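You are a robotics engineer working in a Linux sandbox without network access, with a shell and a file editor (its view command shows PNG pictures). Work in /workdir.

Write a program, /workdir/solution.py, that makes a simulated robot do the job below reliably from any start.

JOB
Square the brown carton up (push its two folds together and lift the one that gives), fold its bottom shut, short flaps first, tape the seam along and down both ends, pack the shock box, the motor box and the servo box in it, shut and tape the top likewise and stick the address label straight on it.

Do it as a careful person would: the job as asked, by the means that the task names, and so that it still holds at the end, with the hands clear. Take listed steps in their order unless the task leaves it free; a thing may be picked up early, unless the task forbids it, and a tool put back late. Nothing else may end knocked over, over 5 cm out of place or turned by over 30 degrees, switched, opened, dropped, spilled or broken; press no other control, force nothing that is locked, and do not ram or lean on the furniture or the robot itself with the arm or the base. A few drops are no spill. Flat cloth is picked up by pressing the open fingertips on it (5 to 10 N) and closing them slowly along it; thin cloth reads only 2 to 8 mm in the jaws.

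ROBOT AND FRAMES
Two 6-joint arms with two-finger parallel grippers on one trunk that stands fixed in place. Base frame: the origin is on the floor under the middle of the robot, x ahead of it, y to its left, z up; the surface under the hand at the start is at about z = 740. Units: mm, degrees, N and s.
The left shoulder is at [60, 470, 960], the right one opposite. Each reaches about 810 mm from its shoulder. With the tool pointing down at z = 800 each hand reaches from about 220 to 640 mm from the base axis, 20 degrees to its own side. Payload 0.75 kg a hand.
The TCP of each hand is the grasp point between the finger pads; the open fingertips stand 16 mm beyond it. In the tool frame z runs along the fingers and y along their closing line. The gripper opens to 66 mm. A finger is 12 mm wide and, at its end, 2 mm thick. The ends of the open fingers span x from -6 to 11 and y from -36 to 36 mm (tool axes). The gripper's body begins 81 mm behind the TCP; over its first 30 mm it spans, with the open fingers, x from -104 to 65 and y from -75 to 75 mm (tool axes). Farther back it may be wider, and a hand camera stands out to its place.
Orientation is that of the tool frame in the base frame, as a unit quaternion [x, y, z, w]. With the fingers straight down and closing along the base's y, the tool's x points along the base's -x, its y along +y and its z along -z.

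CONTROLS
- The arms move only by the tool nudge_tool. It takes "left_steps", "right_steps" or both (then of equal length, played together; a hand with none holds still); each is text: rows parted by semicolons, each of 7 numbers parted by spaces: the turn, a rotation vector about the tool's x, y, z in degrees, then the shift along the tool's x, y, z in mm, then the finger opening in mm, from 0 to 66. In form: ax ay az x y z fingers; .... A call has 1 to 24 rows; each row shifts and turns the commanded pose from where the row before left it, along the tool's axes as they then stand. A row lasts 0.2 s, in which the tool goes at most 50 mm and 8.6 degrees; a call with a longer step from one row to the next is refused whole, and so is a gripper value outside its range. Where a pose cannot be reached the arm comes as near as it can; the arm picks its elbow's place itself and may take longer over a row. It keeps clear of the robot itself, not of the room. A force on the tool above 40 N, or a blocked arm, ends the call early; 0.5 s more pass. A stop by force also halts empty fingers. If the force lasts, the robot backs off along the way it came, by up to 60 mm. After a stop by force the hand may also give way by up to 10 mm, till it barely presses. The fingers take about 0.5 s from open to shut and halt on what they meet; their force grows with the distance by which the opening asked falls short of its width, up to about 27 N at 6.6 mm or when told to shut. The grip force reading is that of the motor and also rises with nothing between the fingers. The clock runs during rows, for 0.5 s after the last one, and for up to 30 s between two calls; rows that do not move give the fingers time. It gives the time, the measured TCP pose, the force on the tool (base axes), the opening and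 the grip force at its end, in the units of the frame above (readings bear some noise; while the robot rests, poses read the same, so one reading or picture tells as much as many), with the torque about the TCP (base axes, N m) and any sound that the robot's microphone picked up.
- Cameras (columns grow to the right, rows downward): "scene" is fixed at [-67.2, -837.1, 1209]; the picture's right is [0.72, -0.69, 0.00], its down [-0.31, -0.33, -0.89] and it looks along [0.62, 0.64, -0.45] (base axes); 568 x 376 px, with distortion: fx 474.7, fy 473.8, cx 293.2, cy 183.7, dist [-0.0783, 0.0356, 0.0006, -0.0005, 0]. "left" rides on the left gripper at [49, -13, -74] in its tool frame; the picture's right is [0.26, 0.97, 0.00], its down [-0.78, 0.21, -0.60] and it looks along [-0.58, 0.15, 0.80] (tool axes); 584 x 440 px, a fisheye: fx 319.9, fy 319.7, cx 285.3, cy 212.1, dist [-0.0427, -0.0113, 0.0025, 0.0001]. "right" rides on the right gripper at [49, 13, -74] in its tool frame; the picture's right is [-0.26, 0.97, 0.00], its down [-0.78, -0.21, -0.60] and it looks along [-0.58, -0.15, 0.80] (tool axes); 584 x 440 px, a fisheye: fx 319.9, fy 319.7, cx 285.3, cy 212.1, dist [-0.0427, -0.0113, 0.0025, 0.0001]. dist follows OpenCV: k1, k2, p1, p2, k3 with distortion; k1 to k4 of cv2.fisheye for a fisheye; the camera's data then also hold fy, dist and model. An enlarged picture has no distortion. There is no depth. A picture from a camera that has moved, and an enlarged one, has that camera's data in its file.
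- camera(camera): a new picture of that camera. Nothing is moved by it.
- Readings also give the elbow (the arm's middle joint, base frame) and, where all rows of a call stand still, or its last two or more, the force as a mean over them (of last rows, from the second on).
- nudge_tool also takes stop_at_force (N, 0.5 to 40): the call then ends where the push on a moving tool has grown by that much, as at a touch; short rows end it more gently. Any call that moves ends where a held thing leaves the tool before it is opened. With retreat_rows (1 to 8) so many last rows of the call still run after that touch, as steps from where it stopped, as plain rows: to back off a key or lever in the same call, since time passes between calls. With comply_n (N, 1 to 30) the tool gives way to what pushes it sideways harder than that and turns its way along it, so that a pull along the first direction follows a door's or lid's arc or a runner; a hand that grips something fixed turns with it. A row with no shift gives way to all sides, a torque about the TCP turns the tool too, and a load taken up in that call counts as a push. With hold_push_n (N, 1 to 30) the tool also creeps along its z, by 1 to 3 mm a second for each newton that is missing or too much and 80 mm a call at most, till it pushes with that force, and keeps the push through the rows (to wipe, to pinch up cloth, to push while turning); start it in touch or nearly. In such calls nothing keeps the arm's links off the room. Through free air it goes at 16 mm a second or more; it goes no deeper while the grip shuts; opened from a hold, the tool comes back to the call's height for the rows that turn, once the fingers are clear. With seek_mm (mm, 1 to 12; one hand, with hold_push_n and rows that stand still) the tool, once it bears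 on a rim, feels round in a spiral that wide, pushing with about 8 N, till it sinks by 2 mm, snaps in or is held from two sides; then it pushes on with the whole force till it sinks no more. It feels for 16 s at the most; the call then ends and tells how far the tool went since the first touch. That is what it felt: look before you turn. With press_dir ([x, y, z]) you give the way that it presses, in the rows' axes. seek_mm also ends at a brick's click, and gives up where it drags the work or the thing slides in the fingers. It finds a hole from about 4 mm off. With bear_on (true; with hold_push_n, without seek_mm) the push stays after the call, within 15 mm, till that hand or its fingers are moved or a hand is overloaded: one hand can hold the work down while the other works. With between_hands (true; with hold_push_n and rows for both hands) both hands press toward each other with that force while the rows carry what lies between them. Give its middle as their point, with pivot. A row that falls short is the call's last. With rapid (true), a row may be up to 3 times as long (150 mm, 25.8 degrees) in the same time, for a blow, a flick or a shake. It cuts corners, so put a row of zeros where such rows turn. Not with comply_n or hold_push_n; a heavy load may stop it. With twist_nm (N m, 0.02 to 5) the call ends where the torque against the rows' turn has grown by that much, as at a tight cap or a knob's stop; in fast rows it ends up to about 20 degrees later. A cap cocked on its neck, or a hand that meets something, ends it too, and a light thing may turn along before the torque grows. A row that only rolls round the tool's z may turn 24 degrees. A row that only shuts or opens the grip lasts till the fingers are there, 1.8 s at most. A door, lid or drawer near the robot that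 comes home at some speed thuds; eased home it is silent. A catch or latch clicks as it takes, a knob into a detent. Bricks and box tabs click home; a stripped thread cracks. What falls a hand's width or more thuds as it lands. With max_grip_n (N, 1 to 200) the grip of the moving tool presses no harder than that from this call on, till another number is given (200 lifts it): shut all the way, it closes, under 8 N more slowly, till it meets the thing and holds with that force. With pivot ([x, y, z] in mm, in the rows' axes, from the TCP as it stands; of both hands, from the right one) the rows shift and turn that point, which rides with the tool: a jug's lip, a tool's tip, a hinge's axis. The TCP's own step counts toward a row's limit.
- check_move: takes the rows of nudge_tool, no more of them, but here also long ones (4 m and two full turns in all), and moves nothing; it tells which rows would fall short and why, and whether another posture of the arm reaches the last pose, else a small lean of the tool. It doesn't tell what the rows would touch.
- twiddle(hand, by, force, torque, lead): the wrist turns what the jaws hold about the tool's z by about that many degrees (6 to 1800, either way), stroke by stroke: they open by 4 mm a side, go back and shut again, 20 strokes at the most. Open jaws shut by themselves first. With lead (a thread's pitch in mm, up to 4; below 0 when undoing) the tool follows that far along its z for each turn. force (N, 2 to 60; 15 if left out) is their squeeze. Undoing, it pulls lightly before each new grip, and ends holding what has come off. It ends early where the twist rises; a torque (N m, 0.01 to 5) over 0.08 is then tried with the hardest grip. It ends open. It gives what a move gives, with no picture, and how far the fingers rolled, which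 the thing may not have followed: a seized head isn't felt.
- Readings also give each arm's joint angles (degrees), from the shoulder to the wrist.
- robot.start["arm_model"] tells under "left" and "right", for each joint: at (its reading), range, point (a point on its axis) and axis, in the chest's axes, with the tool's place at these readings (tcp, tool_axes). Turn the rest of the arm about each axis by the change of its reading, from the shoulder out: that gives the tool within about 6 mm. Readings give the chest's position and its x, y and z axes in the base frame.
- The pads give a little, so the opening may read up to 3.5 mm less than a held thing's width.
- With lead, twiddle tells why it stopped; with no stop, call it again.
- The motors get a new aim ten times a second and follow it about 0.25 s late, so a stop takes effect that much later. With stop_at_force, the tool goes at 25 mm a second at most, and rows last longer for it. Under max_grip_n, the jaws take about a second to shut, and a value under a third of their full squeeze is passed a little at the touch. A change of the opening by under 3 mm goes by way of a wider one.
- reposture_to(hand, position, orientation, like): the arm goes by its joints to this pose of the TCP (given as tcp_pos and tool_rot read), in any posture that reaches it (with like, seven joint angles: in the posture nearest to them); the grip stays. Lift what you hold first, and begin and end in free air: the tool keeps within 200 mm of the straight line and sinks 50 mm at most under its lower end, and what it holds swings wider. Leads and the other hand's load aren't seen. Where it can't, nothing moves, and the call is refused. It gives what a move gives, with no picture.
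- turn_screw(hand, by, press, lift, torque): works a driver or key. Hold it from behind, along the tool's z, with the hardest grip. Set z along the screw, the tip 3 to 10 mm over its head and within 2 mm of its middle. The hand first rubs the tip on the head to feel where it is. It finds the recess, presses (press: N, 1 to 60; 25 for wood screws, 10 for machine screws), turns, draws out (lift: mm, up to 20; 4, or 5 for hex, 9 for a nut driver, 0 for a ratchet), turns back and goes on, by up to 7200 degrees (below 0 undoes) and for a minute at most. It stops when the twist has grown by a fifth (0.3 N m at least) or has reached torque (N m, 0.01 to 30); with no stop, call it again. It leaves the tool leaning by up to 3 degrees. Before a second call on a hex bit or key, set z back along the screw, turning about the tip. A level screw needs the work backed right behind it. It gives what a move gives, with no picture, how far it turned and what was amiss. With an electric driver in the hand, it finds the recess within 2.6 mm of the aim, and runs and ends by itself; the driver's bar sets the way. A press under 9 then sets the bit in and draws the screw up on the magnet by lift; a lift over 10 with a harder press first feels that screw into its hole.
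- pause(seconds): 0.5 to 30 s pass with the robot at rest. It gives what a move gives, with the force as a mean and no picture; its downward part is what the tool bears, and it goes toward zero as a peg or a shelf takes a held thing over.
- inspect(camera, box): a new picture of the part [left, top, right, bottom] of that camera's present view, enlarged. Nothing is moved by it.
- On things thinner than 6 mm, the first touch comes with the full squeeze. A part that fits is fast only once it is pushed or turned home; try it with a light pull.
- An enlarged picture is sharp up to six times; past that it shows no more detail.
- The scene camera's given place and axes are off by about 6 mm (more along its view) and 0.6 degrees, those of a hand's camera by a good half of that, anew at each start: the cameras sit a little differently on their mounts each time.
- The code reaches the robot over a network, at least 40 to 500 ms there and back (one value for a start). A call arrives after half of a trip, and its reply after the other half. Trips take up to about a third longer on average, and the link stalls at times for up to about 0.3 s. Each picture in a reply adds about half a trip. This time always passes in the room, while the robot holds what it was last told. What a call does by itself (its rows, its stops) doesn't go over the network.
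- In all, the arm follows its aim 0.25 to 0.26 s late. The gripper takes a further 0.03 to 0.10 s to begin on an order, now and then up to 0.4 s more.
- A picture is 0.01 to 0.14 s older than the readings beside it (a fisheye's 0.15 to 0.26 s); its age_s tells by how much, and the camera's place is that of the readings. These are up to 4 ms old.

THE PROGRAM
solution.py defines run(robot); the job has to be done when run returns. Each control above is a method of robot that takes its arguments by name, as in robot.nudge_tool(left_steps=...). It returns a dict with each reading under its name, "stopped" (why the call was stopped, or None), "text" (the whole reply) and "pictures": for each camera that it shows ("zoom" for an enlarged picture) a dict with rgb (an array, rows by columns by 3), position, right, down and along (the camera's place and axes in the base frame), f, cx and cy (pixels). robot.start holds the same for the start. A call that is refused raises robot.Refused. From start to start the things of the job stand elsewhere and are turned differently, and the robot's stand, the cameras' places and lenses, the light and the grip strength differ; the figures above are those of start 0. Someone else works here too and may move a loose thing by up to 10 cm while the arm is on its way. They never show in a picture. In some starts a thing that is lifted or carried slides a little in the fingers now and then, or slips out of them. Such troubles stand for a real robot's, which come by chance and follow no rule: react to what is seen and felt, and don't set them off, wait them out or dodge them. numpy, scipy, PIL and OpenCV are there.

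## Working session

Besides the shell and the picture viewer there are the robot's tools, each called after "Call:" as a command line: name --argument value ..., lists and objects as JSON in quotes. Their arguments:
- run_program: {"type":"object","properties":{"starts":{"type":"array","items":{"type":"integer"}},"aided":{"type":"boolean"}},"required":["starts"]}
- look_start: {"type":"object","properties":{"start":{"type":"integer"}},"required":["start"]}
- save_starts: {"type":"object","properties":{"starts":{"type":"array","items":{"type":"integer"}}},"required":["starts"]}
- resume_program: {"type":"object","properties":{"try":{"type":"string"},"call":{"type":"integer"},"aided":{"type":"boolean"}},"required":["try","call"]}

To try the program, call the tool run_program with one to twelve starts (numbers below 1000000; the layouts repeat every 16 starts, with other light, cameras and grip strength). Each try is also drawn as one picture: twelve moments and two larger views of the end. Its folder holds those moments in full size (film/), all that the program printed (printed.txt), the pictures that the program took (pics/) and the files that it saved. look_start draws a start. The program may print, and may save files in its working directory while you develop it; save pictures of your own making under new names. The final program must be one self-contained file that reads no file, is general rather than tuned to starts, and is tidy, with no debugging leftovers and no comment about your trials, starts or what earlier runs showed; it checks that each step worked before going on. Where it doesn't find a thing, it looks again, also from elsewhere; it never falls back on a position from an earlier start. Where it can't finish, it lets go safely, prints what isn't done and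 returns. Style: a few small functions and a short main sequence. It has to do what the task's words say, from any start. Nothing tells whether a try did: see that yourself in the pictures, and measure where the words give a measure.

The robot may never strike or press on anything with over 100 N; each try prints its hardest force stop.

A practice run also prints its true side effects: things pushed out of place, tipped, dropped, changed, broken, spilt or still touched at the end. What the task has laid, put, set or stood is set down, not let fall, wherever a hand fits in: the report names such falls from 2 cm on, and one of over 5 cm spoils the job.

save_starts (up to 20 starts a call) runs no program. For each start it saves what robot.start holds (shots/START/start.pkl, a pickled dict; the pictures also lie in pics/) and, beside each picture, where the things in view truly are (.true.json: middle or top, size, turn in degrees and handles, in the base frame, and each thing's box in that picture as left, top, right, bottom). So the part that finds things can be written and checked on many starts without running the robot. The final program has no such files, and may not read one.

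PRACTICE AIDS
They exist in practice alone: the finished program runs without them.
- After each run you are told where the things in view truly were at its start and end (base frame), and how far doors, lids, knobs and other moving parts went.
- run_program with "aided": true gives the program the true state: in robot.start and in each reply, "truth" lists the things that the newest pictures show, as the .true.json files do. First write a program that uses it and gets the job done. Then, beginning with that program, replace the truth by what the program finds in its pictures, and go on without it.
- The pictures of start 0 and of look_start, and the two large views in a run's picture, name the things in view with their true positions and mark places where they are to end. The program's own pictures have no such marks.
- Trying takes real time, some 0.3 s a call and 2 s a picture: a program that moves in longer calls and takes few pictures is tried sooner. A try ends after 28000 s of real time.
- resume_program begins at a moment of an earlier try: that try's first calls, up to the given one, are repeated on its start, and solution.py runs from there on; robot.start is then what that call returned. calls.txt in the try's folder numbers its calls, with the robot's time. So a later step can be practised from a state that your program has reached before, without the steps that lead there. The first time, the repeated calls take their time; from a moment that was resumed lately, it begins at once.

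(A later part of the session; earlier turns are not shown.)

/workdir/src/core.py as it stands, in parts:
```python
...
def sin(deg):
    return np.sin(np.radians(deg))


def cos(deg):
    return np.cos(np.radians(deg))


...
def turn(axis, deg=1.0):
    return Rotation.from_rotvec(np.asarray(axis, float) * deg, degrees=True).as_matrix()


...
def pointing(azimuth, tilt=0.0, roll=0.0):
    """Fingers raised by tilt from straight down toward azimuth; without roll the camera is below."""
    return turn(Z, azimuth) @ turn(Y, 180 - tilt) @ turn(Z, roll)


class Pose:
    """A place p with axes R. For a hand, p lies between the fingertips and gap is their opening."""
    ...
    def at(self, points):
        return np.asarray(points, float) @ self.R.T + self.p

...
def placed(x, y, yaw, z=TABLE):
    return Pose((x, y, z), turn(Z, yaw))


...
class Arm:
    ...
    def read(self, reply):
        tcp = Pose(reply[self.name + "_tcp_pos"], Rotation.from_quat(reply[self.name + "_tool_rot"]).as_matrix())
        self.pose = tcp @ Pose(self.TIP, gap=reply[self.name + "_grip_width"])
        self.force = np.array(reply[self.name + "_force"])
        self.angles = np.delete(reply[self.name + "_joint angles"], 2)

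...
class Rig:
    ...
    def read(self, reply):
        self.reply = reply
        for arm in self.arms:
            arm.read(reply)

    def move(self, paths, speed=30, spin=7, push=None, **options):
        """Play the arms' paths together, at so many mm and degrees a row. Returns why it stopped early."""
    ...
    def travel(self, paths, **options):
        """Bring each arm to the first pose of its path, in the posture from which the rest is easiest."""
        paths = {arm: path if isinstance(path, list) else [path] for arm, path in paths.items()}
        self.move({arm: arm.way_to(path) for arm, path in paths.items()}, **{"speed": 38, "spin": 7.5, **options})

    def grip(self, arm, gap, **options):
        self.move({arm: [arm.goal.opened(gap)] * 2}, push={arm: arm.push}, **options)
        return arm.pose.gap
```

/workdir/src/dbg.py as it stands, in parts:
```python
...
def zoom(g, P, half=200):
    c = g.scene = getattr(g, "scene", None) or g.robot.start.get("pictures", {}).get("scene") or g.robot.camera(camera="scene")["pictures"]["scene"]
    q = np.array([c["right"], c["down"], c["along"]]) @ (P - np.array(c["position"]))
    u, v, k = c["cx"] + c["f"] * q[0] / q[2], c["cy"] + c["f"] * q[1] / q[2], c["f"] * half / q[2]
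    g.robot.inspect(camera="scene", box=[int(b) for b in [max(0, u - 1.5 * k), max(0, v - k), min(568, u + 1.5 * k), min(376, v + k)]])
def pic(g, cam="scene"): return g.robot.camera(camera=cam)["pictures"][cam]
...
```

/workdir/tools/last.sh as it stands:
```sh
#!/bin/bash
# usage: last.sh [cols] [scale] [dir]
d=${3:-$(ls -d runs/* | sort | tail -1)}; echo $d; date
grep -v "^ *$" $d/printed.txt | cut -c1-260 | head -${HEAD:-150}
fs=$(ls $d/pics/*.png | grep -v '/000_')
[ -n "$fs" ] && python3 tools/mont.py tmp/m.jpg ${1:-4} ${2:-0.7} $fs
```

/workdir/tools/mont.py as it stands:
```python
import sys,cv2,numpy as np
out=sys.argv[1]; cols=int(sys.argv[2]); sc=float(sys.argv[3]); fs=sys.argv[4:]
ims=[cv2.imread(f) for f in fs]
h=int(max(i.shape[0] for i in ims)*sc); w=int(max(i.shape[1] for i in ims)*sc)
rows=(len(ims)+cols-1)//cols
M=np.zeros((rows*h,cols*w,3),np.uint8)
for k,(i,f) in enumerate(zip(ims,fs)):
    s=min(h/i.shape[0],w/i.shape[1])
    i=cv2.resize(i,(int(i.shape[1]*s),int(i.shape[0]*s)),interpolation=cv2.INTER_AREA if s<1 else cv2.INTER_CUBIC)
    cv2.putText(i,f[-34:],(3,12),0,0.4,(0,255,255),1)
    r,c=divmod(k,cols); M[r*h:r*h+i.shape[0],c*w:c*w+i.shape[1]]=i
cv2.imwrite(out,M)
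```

Call:
resume_program --try "runs/030_start6" --call 57 --aided true

```text
start 6: the program ran to its end; ended at 443 s after 55 calls; force stops 0; side effects: none; picture: runs/032_start6/film.png
truly, at the start (base frame, mm): brown carton middle [503.0, -113.0, 742.0], turned -97.0 degrees; shock box middle [409.0, 196.0, 758.0], turned -77.0 degrees; brown carton inside top [459.0, -108.0, 818.0], turned -97.0 degrees; motor box middle [344.0, 120.0, 767.0], turned -77.0 degrees; servo box middle [319.0, 233.0, 762.0], turned -77.0 degrees; address label middle [585.0, 154.0, 815.0], turned -96.0 degrees; spares board middle [370.0, 177.0, 743.0], turned -77.0 degrees; brown carton left bottom flap middle [423.0, -73.0, 748.0], turned to 0.0 degrees (shut 90.0, open 0.0); brown carton front bottom flap middle [415.0, -103.0, 742.0], turned to 0.0 degrees (shut 90.0, open 0.0); brown carton back bottom flap middle [398.0, -252.0, 751.0], turned to 0.0 degrees (shut 90.0, open 0.0); brown carton left wall middle [507.0, -83.0, 748.0], turned to 2.0 degrees (shut 90.0, open 0.0); label feeder middle [611.0, 151.0, 777.0], turned -96.0 degrees; brown carton right bottom flap middle [398.0, -282.0, 744.0], turned to -0.0 degrees (shut 90.0, open 0.0); brown carton back wall middle [486.0, -262.0, 751.0], turned to 178.0 degrees (shut 90.0, open 0.0); brown carton left top flap middle [591.0, -93.0, 748.0], turned to 0.0 degrees (shut 90.0, open 0.0); brown carton front top flap middle [592.0, -124.0, 742.0], turned to 0.0 degrees (shut 90.0, open 0.0)
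truly, at the end (base frame, mm): brown carton middle [337.0, -261.0, 866.0], turned -76.0 degrees; shock box middle [409.0, 196.0, 758.0], turned -77.0 degrees; brown carton inside top [411.0, -243.0, 911.0], turned -76.0 degrees; motor box middle [344.0, 120.0, 767.0], turned -77.0 degrees; servo box middle [319.0, 233.0, 762.0], turned -77.0 degrees; address label middle [585.0, 154.0, 815.0], turned -96.0 degrees; brown carton right bottom flap middle [430.0, -313.0, 917.0], turned to 84.1 degrees (shut 90.0, open 0.0); brown carton back bottom flap middle [494.0, -231.0, 955.0], turned to -9.2 degrees (shut 90.0, open 0.0); brown carton left bottom flap middle [393.0, -174.0, 934.0], turned to 57.6 degrees (shut 90.0, open 0.0); brown carton right wall middle [437.0, -350.0, 866.0], turned to 87.2 degrees (shut 90.0, open 0.0); brown carton front bottom flap middle [337.0, -261.0, 955.0], turned to 0.2 degrees (shut 90.0, open 0.0); brown carton back wall middle [488.0, -232.0, 866.0], turned to 92.8 degrees (shut 90.0, open 0.0); brown carton left wall middle [387.0, -143.0, 866.0], turned to 87.2 degrees (shut 90.0, open 0.0); brown carton right top flap middle [437.0, -350.0, 782.0], turned to 0.3 degrees (shut 90.0, open 0.0); brown carton left top flap middle [387.0, -142.0, 782.0], turned to -0.7 degrees (shut 90.0, open 0.0); brown carton back top flap middle [488.0, -232.0, 778.0], turned to -1.1 degrees (shut 90.0, open 0.0)
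truly, parts that move: brown carton left bottom flap turns from 90 (shut) to 0 (open) degrees: 0 at the start, 0 to 97.4 on the way, 57.6 at the end; brown carton front bottom flap turns from 90 (shut) to 0 (open) degrees: 0 at the start, 0 to 0.5 on the way, 0.2 at the end; brown carton back bottom flap turns from 90 (shut) to 0 (open) degrees: 0 at the start, -9.8 to 0 on the way, -9.2 at the end; brown carton left wall turns from 90 (shut) to 0 (open) degrees: 2 at the start, 2 to 89.4 on the way, 87.2 at the end; brown carton right bottom flap turns from 90 (shut) to 0 (open) degrees: -0 at the start, -0 to 148.5 on the way, 84.1 at the end; brown carton back wall turns from 90 (shut) to 0 (open) degrees: 178 at the start, 90.6 to 178 on the way, 92.8 at the end; brown carton left top flap turns from 90 (shut) to 0 (open) degrees: 0 at the start, -1.1 to 0 on the way, -0.7 at the end; brown carton front top flap turns from 90 (shut) to 0 (open) degrees: 0 at the start, 0 to 1.4 on the way, 1.4 at the end
```

```bash
cd /workdir && tools/last.sh 4 0.6 | grep -v " T: "; d=$(ls -d runs/* | tail -1); python3 tools/mont.py tmp/m.jpg 2 0.8 $d/pics/*zoom.png
```

```text
runs/032_start6
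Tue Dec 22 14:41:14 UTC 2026
59 main r [488 -236 945] e[2.1 -4.1 6.9] r[0 -1 0] F[-4 -2 -2] g24.6
60 main r [485 -234 1014] e[-0.8 -1.4 0.7] r[0 0 0] F[-8 -4 -2] g24.6
61 main r [442 -391 1021] e[-0.3 -0. -0.1] r[0 0 0] F[7 -1 -1] g0.1
62 main r [442 -385 970] e[1. -0.2 1. ] r[0 0 0] F[0 -1 2] g0.1
63 main r [423 -306 883] e[-0.9 1.6 -1.1] r[0 0 0] F[6 2 2] g0.1
    down 126.4 97.3 107.5
66 main r [425 -318 959] e[-0.9 -0.2 -0.9] r[0 0 0] F[1 0 -3] g0.1
    up 68.1 97.3 110.8
    down 127.1 97.3 114.1
    up 0 71.4 97.3 116.8
    down 126.8 97.3 120.3
    up 0 73.4 97.3 123.0
    down 126.7 97.3 126.3
    up 0 74.4 97.3 129.1
    down 126.9 97.3 132.4
    up 1 76.5 97.3 165.8
    down 126.2 97.3 169.1
    up 1 76.5 97.3 202.5
    down 126.0 97.3 205.8
    up 2 76.5 97.3 270.3
    down 125.2 97.3 273.5
    up 4 76.5 97.3 399.5
    later 76.5 97.3 399.5
    down 147.8 97.3 435.7
    up 84.2 97.3 439.7
    left up 84.1 57.6 442.3
```

View /workdir/tmp/m.jpg

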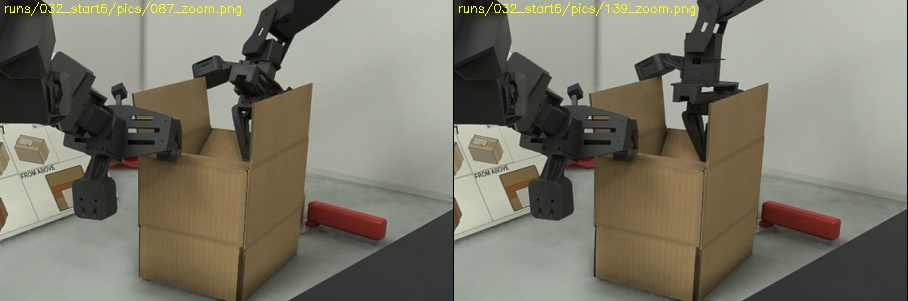

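```bash
cd /workdir && cat > src/e1.py <<'E'
def main(g):
    L,R=g.arms
    B=placed(411,-245,102,911)
    def on(side,phi,r,along=0,off=4):
        half,z=(104,0) if side%180==0 else (75,3.5)
        return (B@placed(0,0,side,0)).at((half-r*sin(phi)+off*cos(phi),along,z+r*cos(phi)+off*sin(phi)))
    def ori(az,t,roll,lean=0): return B.R@turn(X,lean)@pointing(az,t,roll)
    g.grip(R,24); g.move({R:R.goal+Z*75})
    tip=lambda phi,r,t: Pose(on(180,phi,r,12),ori(0,t,90,-10),0)
    g.travel({R:[tip(-20,120,50),tip(90,50,40)]}); g.move({R:tip(-30,70,50)})
    g.move({R:[tip(0,62,50),tip(30,60,50),tip(60,56,50),tip(90,52,40),tip(110,50,30),tip(130,48,15),tip(152,45,0)]},speed=8,push={R:-Z*5-B.R@X*5}); g.robot.pause(seconds=8); zoom(g,B.p)
    g.move({R:[tip(110,50,10),tip(70,60,10)]},speed=15)
    stop=lambda x,z: Pose(B.at((107+x,-12,z)),ori(180,60,180),66)
    g.move({L:[L.goal+Z*50,stop(30,40),stop(20,-30),stop(0,-30)]},speed=15); pic(g)
    tip=lambda phi,r,t: Pose(on(0,phi,r,-12),ori(0,t,90,-10),0)
    g.move({R:[R.goal+Z*45,tip(30,70,20)]})
    g.move({R:[tip(60,56,20),tip(90,52,20),tip(110,50,20),tip(130,48,20),tip(152,45,15)]},speed=8,push={R:-Z*5+B.R@X*5}); g.robot.pause(seconds=8); zoom(g,B.p)
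    g.move({R:[tip(110,50,15),tip(70,60,15),tip(30,110,25)],L:stop(40,40)},speed=15); zoom(g,B.p)
    t=g.robot.truth["inside"]; B=placed(*t["top"][:2],t["yaw"]+180,911)
    lt=lambda phi,r: Pose(on(90,phi,r,-20),ori(200,50,180),0)
    rt=lambda phi,r: Pose(on(-90,phi,r,20),ori(15,35,0),0)
    g.move({R:rt(-25,115)}); g.move({L:[lt(-45,80)+B.R@X*130,lt(-35,72)],R:rt(-35,72)}); g.move({L:lt(-10,58),R:rt(-10,58)}); pic(g)
    for ps,F in (((10,25),2),((40,55),2.5),((70,),2),((80,90),0)):
        g.move({L:[lt(p,55) for p in ps],R:[rt(p,55) for p in ps]},speed=6,push={L:B.R@(0,-F,-ps[-1]/14),R:B.R@(0,F,-ps[-1]/14)}); zoom(g,B.p)
    g.robot.pause(seconds=8)
    hold=Pose(B.at((55,0,8)),ori(180,45,180),66)
    g.move({L:[lt(55,58),lt(35,70),hold+Z*65,hold+Z*45]},speed=15); pic(g,"left")
    g.move({L:hold},speed=6,push={L:-Z*20}); pic(g,"left")
    g.move({R:R.goal+Z*60},speed=15); pic(g,"right"); zoom(g,B.p)
E
python3 tools/mk.py e1.py runs/030_start6:57 v
```

```text
call 59  r[ 29  26  71   0  81 -73]
call 60  r[ 29  27  56   0  96 -73]
call 61  r[-12  12  92  48  92 -34]
call 62  r[-11  16  98  49  85 -41]
call 63  r[ 17   9 111  11  49  -2]
call 64  r[ 21  11 110  -3  49  12]
call 67  r[ 21   5 104  10  58   4]
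call 68  l[55 45 72 79 20 89]
call 70  r[34  9 94 17 60 13]
call 71 right/rail/hand=-2 right/finger/hand=5 r[ 39  17 102  14  45  15]
call 74 left/finger/hand=5 l[53 31 82 71 23 97] r[28  5 93 24 66  7]
call 76  r[ 17  47  27  37 108 -89]
call 77 left/JUMP=[ 68.  24.  88. 175. -13.   6.] left/LIMIT=[ 68.  24.  88. 175. -13.   6.] left/STRETCH=606 l[ 76  50  39 160 -44  27] r[ 17  40  48  34  96 -98]
call 78 left/STRETCH=606 l[ 76  50  39 160 -44  27] r[  18   31   62   34   91 -101]
call 80 left/STRETCH=606 l[ 76  50  39 160 -44  27] r[  18   24   75   34   86 -104]
call 82 left/STRETCH=606 l[ 76  50  39 160 -44  27] r[  19   21   85   35   81 -107]
call 84 left/STRETCH=606 l[ 76  50  39 160 -44  27] r[  19   20   88   35   79 -108]
call 86 left/STRETCH=606 l[ 76  50  39 160 -44  27] r[  19   22   91   35   75 -110]
call 89 left/STRETCH=606 l[ 76  50  39 160 -44  27]
call 91 left/STRETCH=606 left/JUMP=[ 59.  66.  19.  16.  58. 157.] l[ 59  66  19  16  58 157]
call 93  r[  19   17   84   35   84 -104]
```

```bash
cd /workdir && python3 - <<'E'
s=open('src/e1.py').read()
s=s.replace("tip(30,70,20)]","tip(30,70,30)]").replace("[tip(60,56,20),tip(90,52,20),tip(110,50,20),tip(130,48,20),tip(152,45,15)]","[tip(60,56,30),tip(90,52,30),tip(110,50,30),tip(130,48,30),tip(152,45,25)]").replace("[tip(110,50,15),tip(70,60,15),tip(30,110,25)],L:stop(40,40)","[tip(110,50,30),tip(70,60,30),tip(30,110,30)],L:stop(40,-20)").replace("ori(180,60,180)","ori(180,62,180)").replace(",-30)",",-35)")
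s=s.replace("on(90,phi,r,-20),ori(200,50,180)","on(90,phi,r,-45),ori(192,53,180)").replace("on(-90,phi,r,20),ori(15,35,0)","on(-90,phi,r,45),ori(-15,35,0)").replace("lt(-45,80)+B.R@X*130","lt(-45,80)+B.R@X*90").replace("ori(180,45,180),66)","ori(180,50,180),66)")
open('src/e1.py','w').write(s)
E
python3 tools/mk.py e1.py runs/030_start6:57 v
```

```text
call 59  r[ 29  26  71   0  81 -73]
call 60  r[ 29  27  56   0  96 -73]
call 61  r[-12  12  92  48  92 -34]
call 62  r[-11  16  98  49  85 -41]
call 63  r[ 17   9 111  11  49  -2]
call 64  r[ 21  11 110  -3  49  12]
call 67  r[ 21   5 104  10  58   4]
call 68  l[55 46 74 90 20 78]
call 70  r[29  8 99 31 58  1]
call 71 right/finger/hand=8 r[ 34  17 106  30  43  -2]
call 74  l[52 36 86 99 23 67] r[26  4 95 30 65  1]
call 76  r[ 21  27  62  33  76 -71]
call 77 left/JUMP=[ 71.  25.  86. 167. -12.  15.] l[ 74  46  47 168 -34  15] r[ 21  25  73  35  68 -76]
call 78 left/LIMIT=[ 71.  47.  45. 173. -34.   9.] l[ 71  47  45 173 -34   9] r[ 22  19  83  35  65 -78]
call 80 left/LIMIT=[ 66.  49.  43. 178. -34.   3.] l[ 66  49  43 178 -34   3] r[ 23  13  93  36  62 -79]
call 82 left/LIMIT=[ 63.  52.  43.   1.  33. 179.] left/JUMP=[ 64.  51.  43.   0.  34. 180.] l[ 63  52  43   1  33 179] r[ 23  11 101  38  58 -82]
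call 84 left/LIMIT=[ 63.  53.  44.   2.  32. 177.] l[ 63  53  44   2  32 177] r[ 24  10 104  39  55 -84]
call 86 left/LIMIT=[ 64.  54.  45.   3.  29. 176.] l[ 64  54  45   3  29 176] r[ 23  13 107  40  52 -87]
call 89 left/LIMIT=[ 66.  49.  39.   0.  37. 180.] left/finger/hand=1 left/STRETCH=605 l[ 58  55  27  20  49 154]
call 91 left/cam/hand=1 l[ 58  58  39  22  43 149]
call 93  r[ 23   6  99  36  61 -79]
```

```bash
cd /workdir && python3 - <<'E'
s=open('src/e1.py').read()
s=s.replace("lt=lambda phi,r: Pose(on(90,phi,r,-45),ori(192,53,180),0)","lt=lambda phi,r,t=53: Pose(on(90,phi,r,-45),ori(186,t,150),0)").replace("lt(-45,80)+","lt(-45,80,40)+")
s=s[:s.index("    g.move({L:[lt(55,58)")]+'''    g.move({L:[lt(55,58),lt(35,70)],R:[rt(55,58),rt(35,70)]},speed=10); pic(g)
    g.move({R:R.goal+B.R@(-150,30,20)})
    g.move({L:[hold+Z*65+B.R@X*15,hold+Z*45]},speed=15); pic(g,"left")
    g.move({L:hold},speed=6,push={L:-Z*20}); pic(g,"left"); zoom(g,B.p)
'''
open('src/e1.py','w').write(s)
E
python3 tools/mk.py e1.py runs/030_start6:57
```

```text
call 71 right/finger/hand=8 r[ 34  17 106  30  43  -2]
call 77 left/JUMP=[  73.   30.   69.   -1.   40. -148.] left/LIMIT=[  70.   28.   75. -178.  -31.   21.] l[  72   46   48    0   32 -150] r[ 21  25  73  35  68 -76]
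call 92 left/JUMP=[  61.   48.   39. -164.  -40.   -2.] l[  59   57   26 -160  -49  -26]
```

```bash
cd /workdir && python3 - <<'E'
s=open('src/e1.py').read()
s=s.replace("g.move({L:[lt(-45,80,40)+B.R@X*90,lt(-35,72)],R:rt(-35,72)})","g.travel({L:[lt(-45,80,40)+B.R@X*90,lt(0,60),hold]}); g.move({L:lt(-35,72),R:rt(-35,72)})").replace("ori(186,t,150)","ori(186,t,210)")
open('src/e1.py','w').write(s)
E
python3 tools/mk.py e1.py runs/030_start6:57 v | tail -12
```

```text
call 59  r[ 29  26  71   0  81 -73]
call 60  r[ 29  27  56   0  96 -73]
call 61  r[-12  12  92  48  92 -34]
call 62  r[-11  16  98  49  85 -41]
call 63  r[ 17   9 111  11  49  -2]
call 64  r[ 21  11 110  -3  49  12]
call 67  r[ 21   5 104  10  58   4]
call 68  l[55 46 74 90 20 78]
call 70  r[29  8 99 31 58  1]
call 71 right/finger/hand=8 r[ 34  17 106  30  43  -2]
call 74  l[52 36 86 99 23 67] r[26  4 95 30 65  1]
call 76  r[ 21  27  62  33  76 -71]Traceback (most recent call last):
  File "/workdir/tools/mk.py", line 78, in <module>
    with contextlib.redirect_stdout(io.StringIO()) as o: solution.run(m)
                                                         ~~~~~~~~~~~~^^^
  File "/workdir/solution.py", line 296, in run
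    try: main(g)
         ~~~~^^^
  File "/workdir/solution.py", line 320, in main
    g.move({R:rt(-25,115)}); g.travel({L:[lt(-45,80,40)+B.R@X*90,lt(0,60),hold]}); g.move({L:lt(-35,72),R:rt(-35,72)}); g.move({L:lt(-10,58),R:rt(-10,58)}); pic(g)
                                                                          ^^^^
UnboundLocalError: cannot access local variable 'hold' where it is not associated with a value
```

```bash
cd /workdir && sed -i 's/lt(0,60),hold\]/lt(0,60)]/' src/e1.py && python3 tools/mk.py e1.py runs/030_start6:57 v | tail -11
```

```text
call 77  l[ 73  29  69  -1  40 151]
call 78  l[ 72  46  48   0  32 150] r[ 21  25  73  35  68 -76]
call 79  l[ 69  47  45   5  34 144] r[ 22  19  83  35  65 -78]
call 81  l[ 64  50  42   9  35 139] r[ 23  13  93  36  62 -79]
call 83  l[ 61  52  41  12  34 134] r[ 23  11 101  38  58 -82]
call 85  l[ 61  53  42  14  33 132] r[ 24  10 104  39  55 -84]
call 87  l[ 62  55  44  16  32 130] r[ 23  13 107  40  52 -87]
call 90  l[ 64  49  38  10  38 137] r[ 23  10  95  36  61 -79]
call 92  r[  0   4 100  36  76 -96]
call 93  l[ 59  57  26  20  49 154]
call 95  l[ 59  58  39  22  43 149]
```

Call:
resume_program --try "runs/030_start6" --call 57 --aided true

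```text
start 6: the program ran to its end; ended at 184 s after 40 calls; force stops 0; side effects: none; picture: runs/033_start6/film.png
truly, at the start (base frame, mm): brown carton middle [503.0, -113.0, 742.0], turned -97.0 degrees; shock box middle [409.0, 196.0, 758.0], turned -77.0 degrees; brown carton inside top [459.0, -108.0, 818.0], turned -97.0 degrees; motor box middle [344.0, 120.0, 767.0], turned -77.0 degrees; servo box middle [319.0, 233.0, 762.0], turned -77.0 degrees; address label middle [585.0, 154.0, 815.0], turned -96.0 degrees; spares board middle [370.0, 177.0, 743.0], turned -77.0 degrees; brown carton left bottom flap middle [423.0, -73.0, 748.0], turned to 0.0 degrees (shut 90.0, open 0.0); brown carton front bottom flap middle [415.0, -103.0, 742.0], turned to 0.0 degrees (shut 90.0, open 0.0); brown carton back bottom flap middle [398.0, -252.0, 751.0], turned to 0.0 degrees (shut 90.0, open 0.0); brown carton left wall middle [507.0, -83.0, 748.0], turned to 2.0 degrees (shut 90.0, open 0.0); label feeder middle [611.0, 151.0, 777.0], turned -96.0 degrees; brown carton right bottom flap middle [398.0, -282.0, 744.0], turned to -0.0 degrees (shut 90.0, open 0.0); brown carton back wall middle [486.0, -262.0, 751.0], turned to 178.0 degrees (shut 90.0, open 0.0); brown carton left top flap middle [591.0, -93.0, 748.0], turned to 0.0 degrees (shut 90.0, open 0.0); brown carton front top flap middle [592.0, -124.0, 742.0], turned to 0.0 degrees (shut 90.0, open 0.0)
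truly, at the end (base frame, mm): brown carton middle [396.0, -214.0, 866.0], turned -112.0 degrees; shock box middle [409.0, 196.0, 758.0], turned -77.0 degrees; brown carton inside top [468.0, -242.0, 911.0], turned -112.0 degrees; motor box middle [344.0, 120.0, 767.0], turned -77.0 degrees; servo box middle [319.0, 233.0, 762.0], turned -77.0 degrees; address label middle [585.0, 154.0, 815.0], turned -96.0 degrees; brown carton right bottom flap middle [442.0, -309.0, 910.0], turned to 94.4 degrees (shut 90.0, open 0.0); brown carton front bottom flap middle [404.0, -217.0, 954.0], turned to 12.4 degrees (shut 90.0, open 0.0); brown carton front top flap middle [396.0, -214.0, 778.0], turned to -0.8 degrees (shut 90.0, open 0.0); brown carton back bottom flap middle [516.0, -268.0, 948.0], turned to 36.4 degrees (shut 90.0, open 0.0); brown carton left bottom flap middle [491.0, -181.0, 915.0], turned to 86.9 degrees (shut 90.0, open 0.0); brown carton left wall middle [506.0, -146.0, 866.0], turned to 87.8 degrees (shut 90.0, open 0.0); brown carton right wall middle [427.0, -344.0, 866.0], turned to 87.8 degrees (shut 90.0, open 0.0); brown carton left top flap middle [507.0, -145.0, 782.0], turned to -1.0 degrees (shut 90.0, open 0.0); brown carton back wall middle [537.0, -276.0, 866.0], turned to 92.2 degrees (shut 90.0, open 0.0); brown carton right top flap middle [427.0, -344.0, 782.0], turned to 0.4 degrees (shut 90.0, open 0.0)
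truly, parts that move: brown carton left bottom flap turns from 90 (shut) to 0 (open) degrees: 0 at the start, 0 to 143.9 on the way, 86.9 at the end; brown carton front bottom flap turns from 90 (shut) to 0 (open) degrees: 0 at the start, 0 to 28.9 on the way, 12.4 at the end; brown carton back bottom flap turns from 90 (shut) to 0 (open) degrees: 0 at the start, -15.7 to 65.5 on the way, 36.4 at the end; brown carton left wall turns from 90 (shut) to 0 (open) degrees: 2 at the start, 2 to 92.4 on the way, 87.8 at the end; brown carton right bottom flap turns from 90 (shut) to 0 (open) degrees: -0 at the start, -0 to 156.8 on the way, 94.4 at the end; brown carton back wall turns from 90 (shut) to 0 (open) degrees: 178 at the start, 87.6 to 178 on the way, 92.2 at the end; brown carton left top flap turns from 90 (shut) to 0 (open) degrees: 0 at the start, -1.1 to 0 on the way, -1 at the end; brown carton front top flap turns from 90 (shut) to 0 (open) degrees: 0 at the start, -2.6 to 8 on the way, -0.8 at the end
```

```bash
cd /workdir && tools/last.sh 4 0.6
```

```text
runs/033_start6
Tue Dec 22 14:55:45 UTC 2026
59 main r [488 -236 945] e[2.1 -4.1 6.9] r[0 -1 0] F[-4 -2 -2] g24.6
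60 main r [485 -234 1014] e[-0.8 -1.4 0.7] r[0 0 0] F[-8 -4 -2] g24.6
61 main r [454 -388 1022] e[-0.2 -0.3 -0.6] r[-1 0 0] F[7 -2 0] g0.1
62 main r [453 -381 970] e[0.3 0.6 0.4] r[0 0 0] F[0 -1 2] g0.1
63 main r [438 -319 878] e[0.5 -8. -1.4] r[0 0 -1] F[3 4 0] g0.1
64 main r [439 -327 871] e[-0.7 -7.2 -2. ] r[0 1 -1] F[-5 0 4] g0.1
66   T: label[585 154 815]y-96.0t0 carton[ 337 -261  866]y-78.0t90 bbf=-9 btf=0 bw=91 fbf=0 in[ 412 -244  911] lbf=97 ltf=-1 lw=89 rbf=157 rtf=0 rw=89 motor[344 120 767]y-77.0t0 servo[319 233 762]y-77.0t0 shock[409 196 758]y-77.0t0
67 main r [431 -291 934] e[-1.5 -0.9 -1.6] r[0 0 0] F[1 1 -3] g0.1
68 main l [401 -135 874] e[0.6 3. -2.2] r[0 0 0] F[-3 5 3] g66.0
69   T: carton[ 331 -268  866]y-73.0t90 bw=93 in[ 404 -246  911] lbf=57 lw=87 rbf=95 rw=87
70 main r [406 -171 973] e[-1.2 0.4 -0.3] r[0 0 0] F[0 0 2] g0.1
71 main r [413 -168 880] e[6.7 -3.1 6.4] r[0 -1 -1] F[-1 -9 12] g0.1
73   T: carton[ 332 -267  867]y-74.0t90 bbf=-14 btf=2 bw=92 ftf=0 in[ 405 -246  911] lbf=144 lw=88 rw=88
74 main l [391 -97 886] e[-1.  1.4 -4.6] r[0 0 0] F[4 -5 -2] g66.0
74 main r [411 -192 1006] e[-1.2 -0.4 -2.7] r[0 0 0] F[0 1 -3] g0.1
75   T: carton[ 322 -260  866]y-74.0t90 bbf=-16 btf=0 bw=93 in[ 396 -239  911] lbf=87 lw=87 rw=87
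76 main r [505 -161 1015] e[-0.7 -0.6 -2.4] r[-1 0 0] F[-8 -3 -3] g0.1
77 main l [227 -145 963] e[-2.3 1.2 -5. ] r[0 0 0] F[1 -2 -3] g0.0
78 main l [267 -227 967] e[-1.7 1.8 -3.8] r[0 0 0] F[-2 8 -1] g0.0
78 main r [500 -164 969] e[1.9 -0.9 -1.8] r[-1 0 0] F[10 4 0] g0.1
79 main l [284 -224 968] e[-14.5 -3.6 -2.9] r[0 0 -1] F[-6 9 0] g0.0
79 main r [473 -173 973] e[3.7 -1.7 2. ] r[0 -1 -1] F[10 2 2] g0.1
80   T: carton[ 314 -262  866]y-79.0t90 bbf=2 bw=88 fbf=6 in[ 389 -248  911] lw=92 rw=92
81 main l [315 -215 963] e[-15.3 -4.5 -2.6] r[1 0 -2] F[-8 8 2] g0.0
81 main r [442 -185 966] e[5. -4.5 -0.5] r[0 0 0] F[12 2 2] g0.1
82   T: carton[ 317 -256  866]y-85.0t90 bbf=32 btf=1 fbf=20 ftf=1 in[ 393 -250  911] lbf=88
83 main l [326 -214 949] e[-27.1 -8.9 -0.5] r[0 0 -2] F[-6 -1 8] g0.0
83 main r [416 -188 949] e[1.1 -1.5 -0.3] r[0 0 0] F[10 3 3] g0.1
84   T: carton[ 321 -253  866]y-87.0t90 bbf=66 btf=6 bw=89 fbf=29 ftf=-3 in[ 397 -249  911] lbf=89 lw=91 rw=91
85 main l [368 -194 922] e[8.3  8.5 -14.6] r[2 1 1] F[0 0 1] g0.0
85 main r [403 -188 934] e[-4.5 0.6 -3.2] r[-1 1 1] F[5 3 1] g0.1
86   T: carton[ 368 -234  866]y-110.0t85 bbf=36 btf=1 bw=92 fbf=6 ftf=-1 in[ 437 -259  917] lbf=87 lw=88 rw=88
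87 main l [359 -196 898] e[-5.2  5.4 -20.7] r[3 1 0] F[-2 1 3] g0.0
87 main r [403 -191 922] e[0.6 -0.8 4. ] r[0 0 -1] F[2 -2 16] g0.1
88   T: carton[ 357 -230  865]y-110.0t85 fbf=16 ftf=7 in[ 425 -255  916] lbf=88 rbf=94
90 main l [345 -205 966] e[-1.8 1.2 -8.1] r[1 0 0] F[2 -1 -3] g0.0
90 main r [419 -185 973] e[-1.2 -0.2 -1.6] r[-1 0 0] F[0 1 -3] g0.1
91   T: carton[ 361 -233  866]y-101.0t90 fbf=10 ftf=1 in[ 437 -247  911]
92 main r [431 -338 993] e[-1.6 -0.6 -1.2] r[0 0 0] F[0 0 -4] g0.1
93 main l [379 -185 961] e[-2.  1.6 -3.2] r[1 0 0] F[-6 9 0] g66.0
94   T: carton[ 392 -213  866]y-112.0t90 fbf=13 ftf=0 in[ 464 -241  911] lbf=87
95 main l [368 -170 863] e[-12.8 15.8 -56.4] r[7 3 -1] F[0 -2 3] g66.0
96   T: carton[ 396 -214  866]y-112.0t90 fbf=12 ftf=-1 in[ 468 -242  911]
```

View /workdir/tmp/m.jpg

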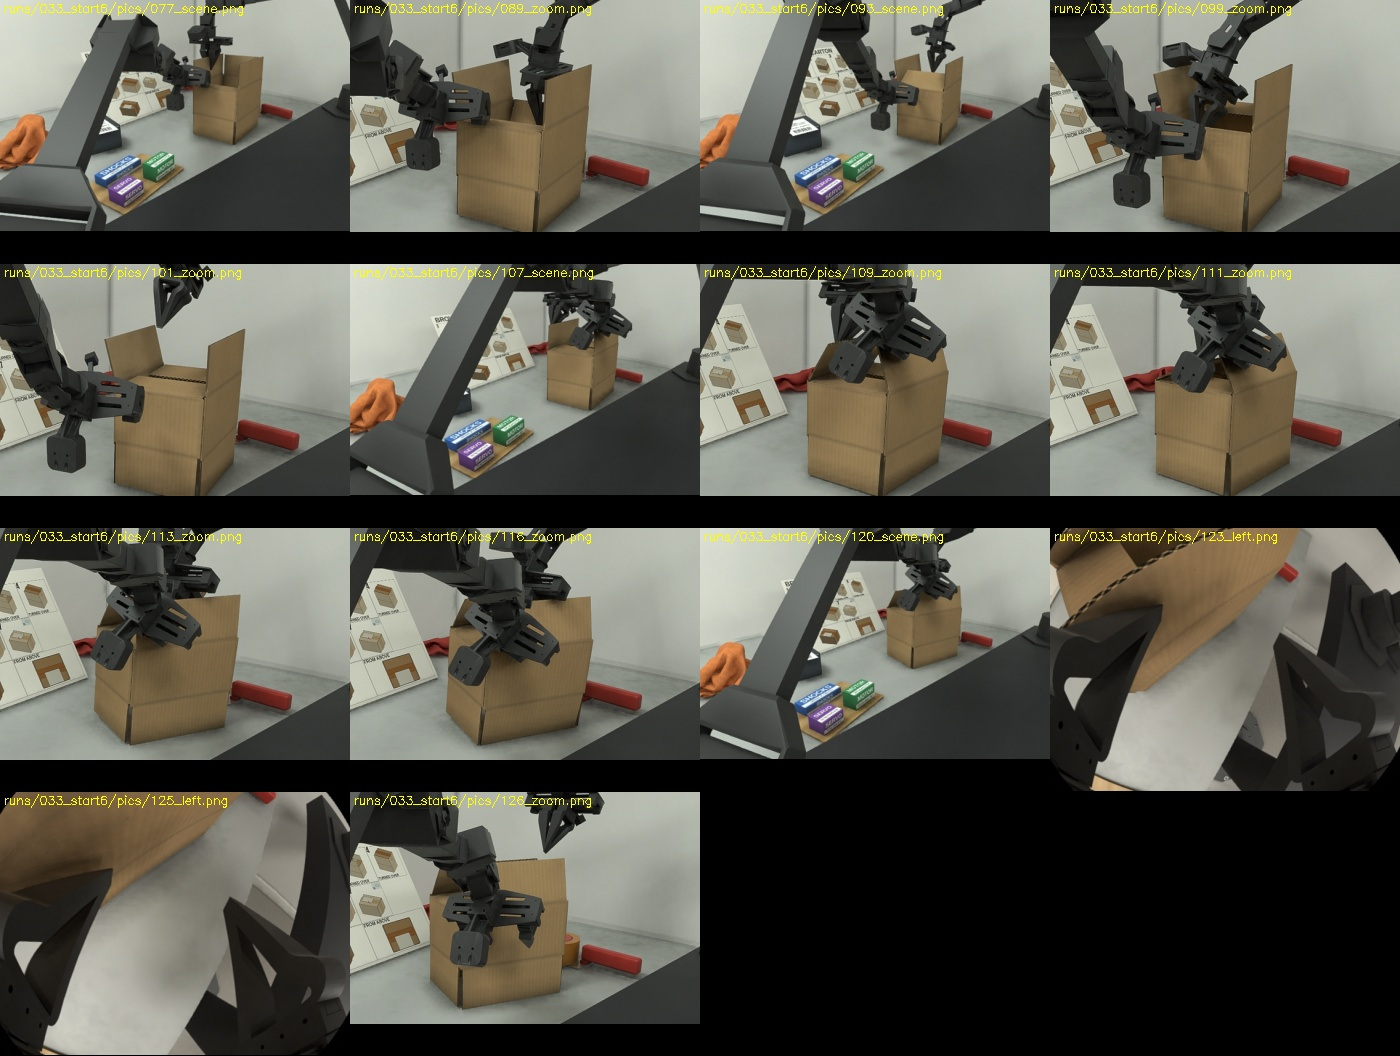

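```bash
cd /workdir && cp src/e1.py src/e1_033.py && cat > src/e1.py <<'E'
def main(g):
    L,R=g.arms
    t=g.robot.truth["inside"]; B=placed(*t["top"][:2],t["yaw"]+180,914.5)
    def fork(s,phi,x,gap): return B@placed(0,0,90+90*s,0)@Pose((-104,75,0),turn(X,phi))@Pose((x,0,48),pointing(0,70,180),gap)
    both=lambda *a:{L:[fork(1,*x) for x in a],R:[fork(-1,*x) for x in a]}
    g.move({R:R.goal+B.R@(-150,30,20)})
    g.travel({R:[fork(-1,0,-40,66)+Z*50,fork(-1,65,32,0)]}); g.move(both((0,-30,66))); pic(g,"left"); pic(g,"right")
    g.move(both((0,32,66)),speed=15); g.move(both(*[(0,32,w) for w in (50,35,20,10,0,0)])); pic(g)
    g.move(both(*[(p,32,0) for p in (15,30,45)]),speed=8,spin=5); zoom(g,B.p)
    g.move(both(*[(p,32,0) for p in (60,72)]),speed=8,spin=5); zoom(g,B.p)
    g.move(both(*[(p,32,0) for p in (82,)]),speed=8,spin=5); g.robot.pause(seconds=8); zoom(g,B.p)
    g.move(both((60,32,0),(45,32,0),(45,32,24),(45,32,24),(45,-25,24)),speed=12,spin=5); zoom(g,B.p)
    t=g.robot.truth["inside"]; B=placed(*t["top"][:2],t["yaw"]+180,914.5)
    hold=lambda x,z,w: B@Pose((104-x,0,z),pointing(180,62,180),w)
    g.move({L:[hold(-20,75,66),hold(55,75,66)]}); pic(g,"left")
    g.move({L:[hold(55,45,66),hold(55,25,56),hold(55,8,46)]},speed=6,push={L:-Z*16}); pic(g,"left"); pic(g,"right"); zoom(g,B.p)
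E
python3 tools/mk.py e1.py runs/033_start6:75 v
```

```text
call 77  r[  2  -1  98  32  79 -18]
call 78  r[-19  12 108  54 107  47]
call 79  l[ 49  32  84 105  24  65] r[-18  17 113  52 100  40]
call 82  l[52 44 63 83 21 89] r[ -9  12 120  59  93  41]
call 83  l[52 44 63 83 21 89] r[ -9  12 120  59  93  41]
call 85 left/LIMIT=[ 60.  42.  75. 178.  13. -41.] left/JUMP=[ 61.  42.  75.   4. -14. 129.] l[ 61  42  75   4 -14 129] r[ -4  28 102  56 105  87]
call 87  l[ 64  46  78  18 -30  92] r[ -3  38  95  58 112 111]
call 89  l[ 65  49  78  18 -36  83] r[ -3  41  93  59 114 119]
call 92  l[ 59  32  93  -2 -23 135] r[-11  31  96  51 111  86]
call 94 left/LIMIT=[ 59.  28.  89. -29.  -9. 179.] left/JUMP=[59. 27. 86. 87.  9. 75.] l[ 61  44  54  31  23 144]
call 96  l[ 61  50  62  49  17 125]
```

```bash
cd /workdir && sed -i 's/Pose((-104,75,0),turn(X,phi))/Pose((-104,-75,0),turn(X,-phi))/; s/pointing(180,62,180)/pointing(180,58,180)/' src/e1.py && python3 tools/mk.py e1.py runs/033_start6:75 v
```

```text
call 77  r[  2  -1  98  32  79 -18]
call 78  r[ -9  35  70  63 107  65]
call 79  l[ 67  25  97 154  15  23] r[ -8  38  76  61 102  58]
call 82  l[ 68  37  77 132   7  45] r[-1 33 83 64 95 58]
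call 83  l[ 68  37  77 132   7  45] r[-1 33 83 64 95 58]
call 85  l[ 59  43  73 110  31 106] r[ -5  25 107  75  85   0]
call 87  l[ 55  50  70 118  43 123] r[ -7  29 114  84  88 -37]
call 89  l[ 55  52  70 122  47 128] r[ -7  32 115  86  90 -50]
call 92  l[ 57  33  91 120  36  94] r[-12  29 100  70  92   1]
call 94  l[ 61  45  49  23  30 153]
call 96  l[ 61  51  58  33  23 141]
```

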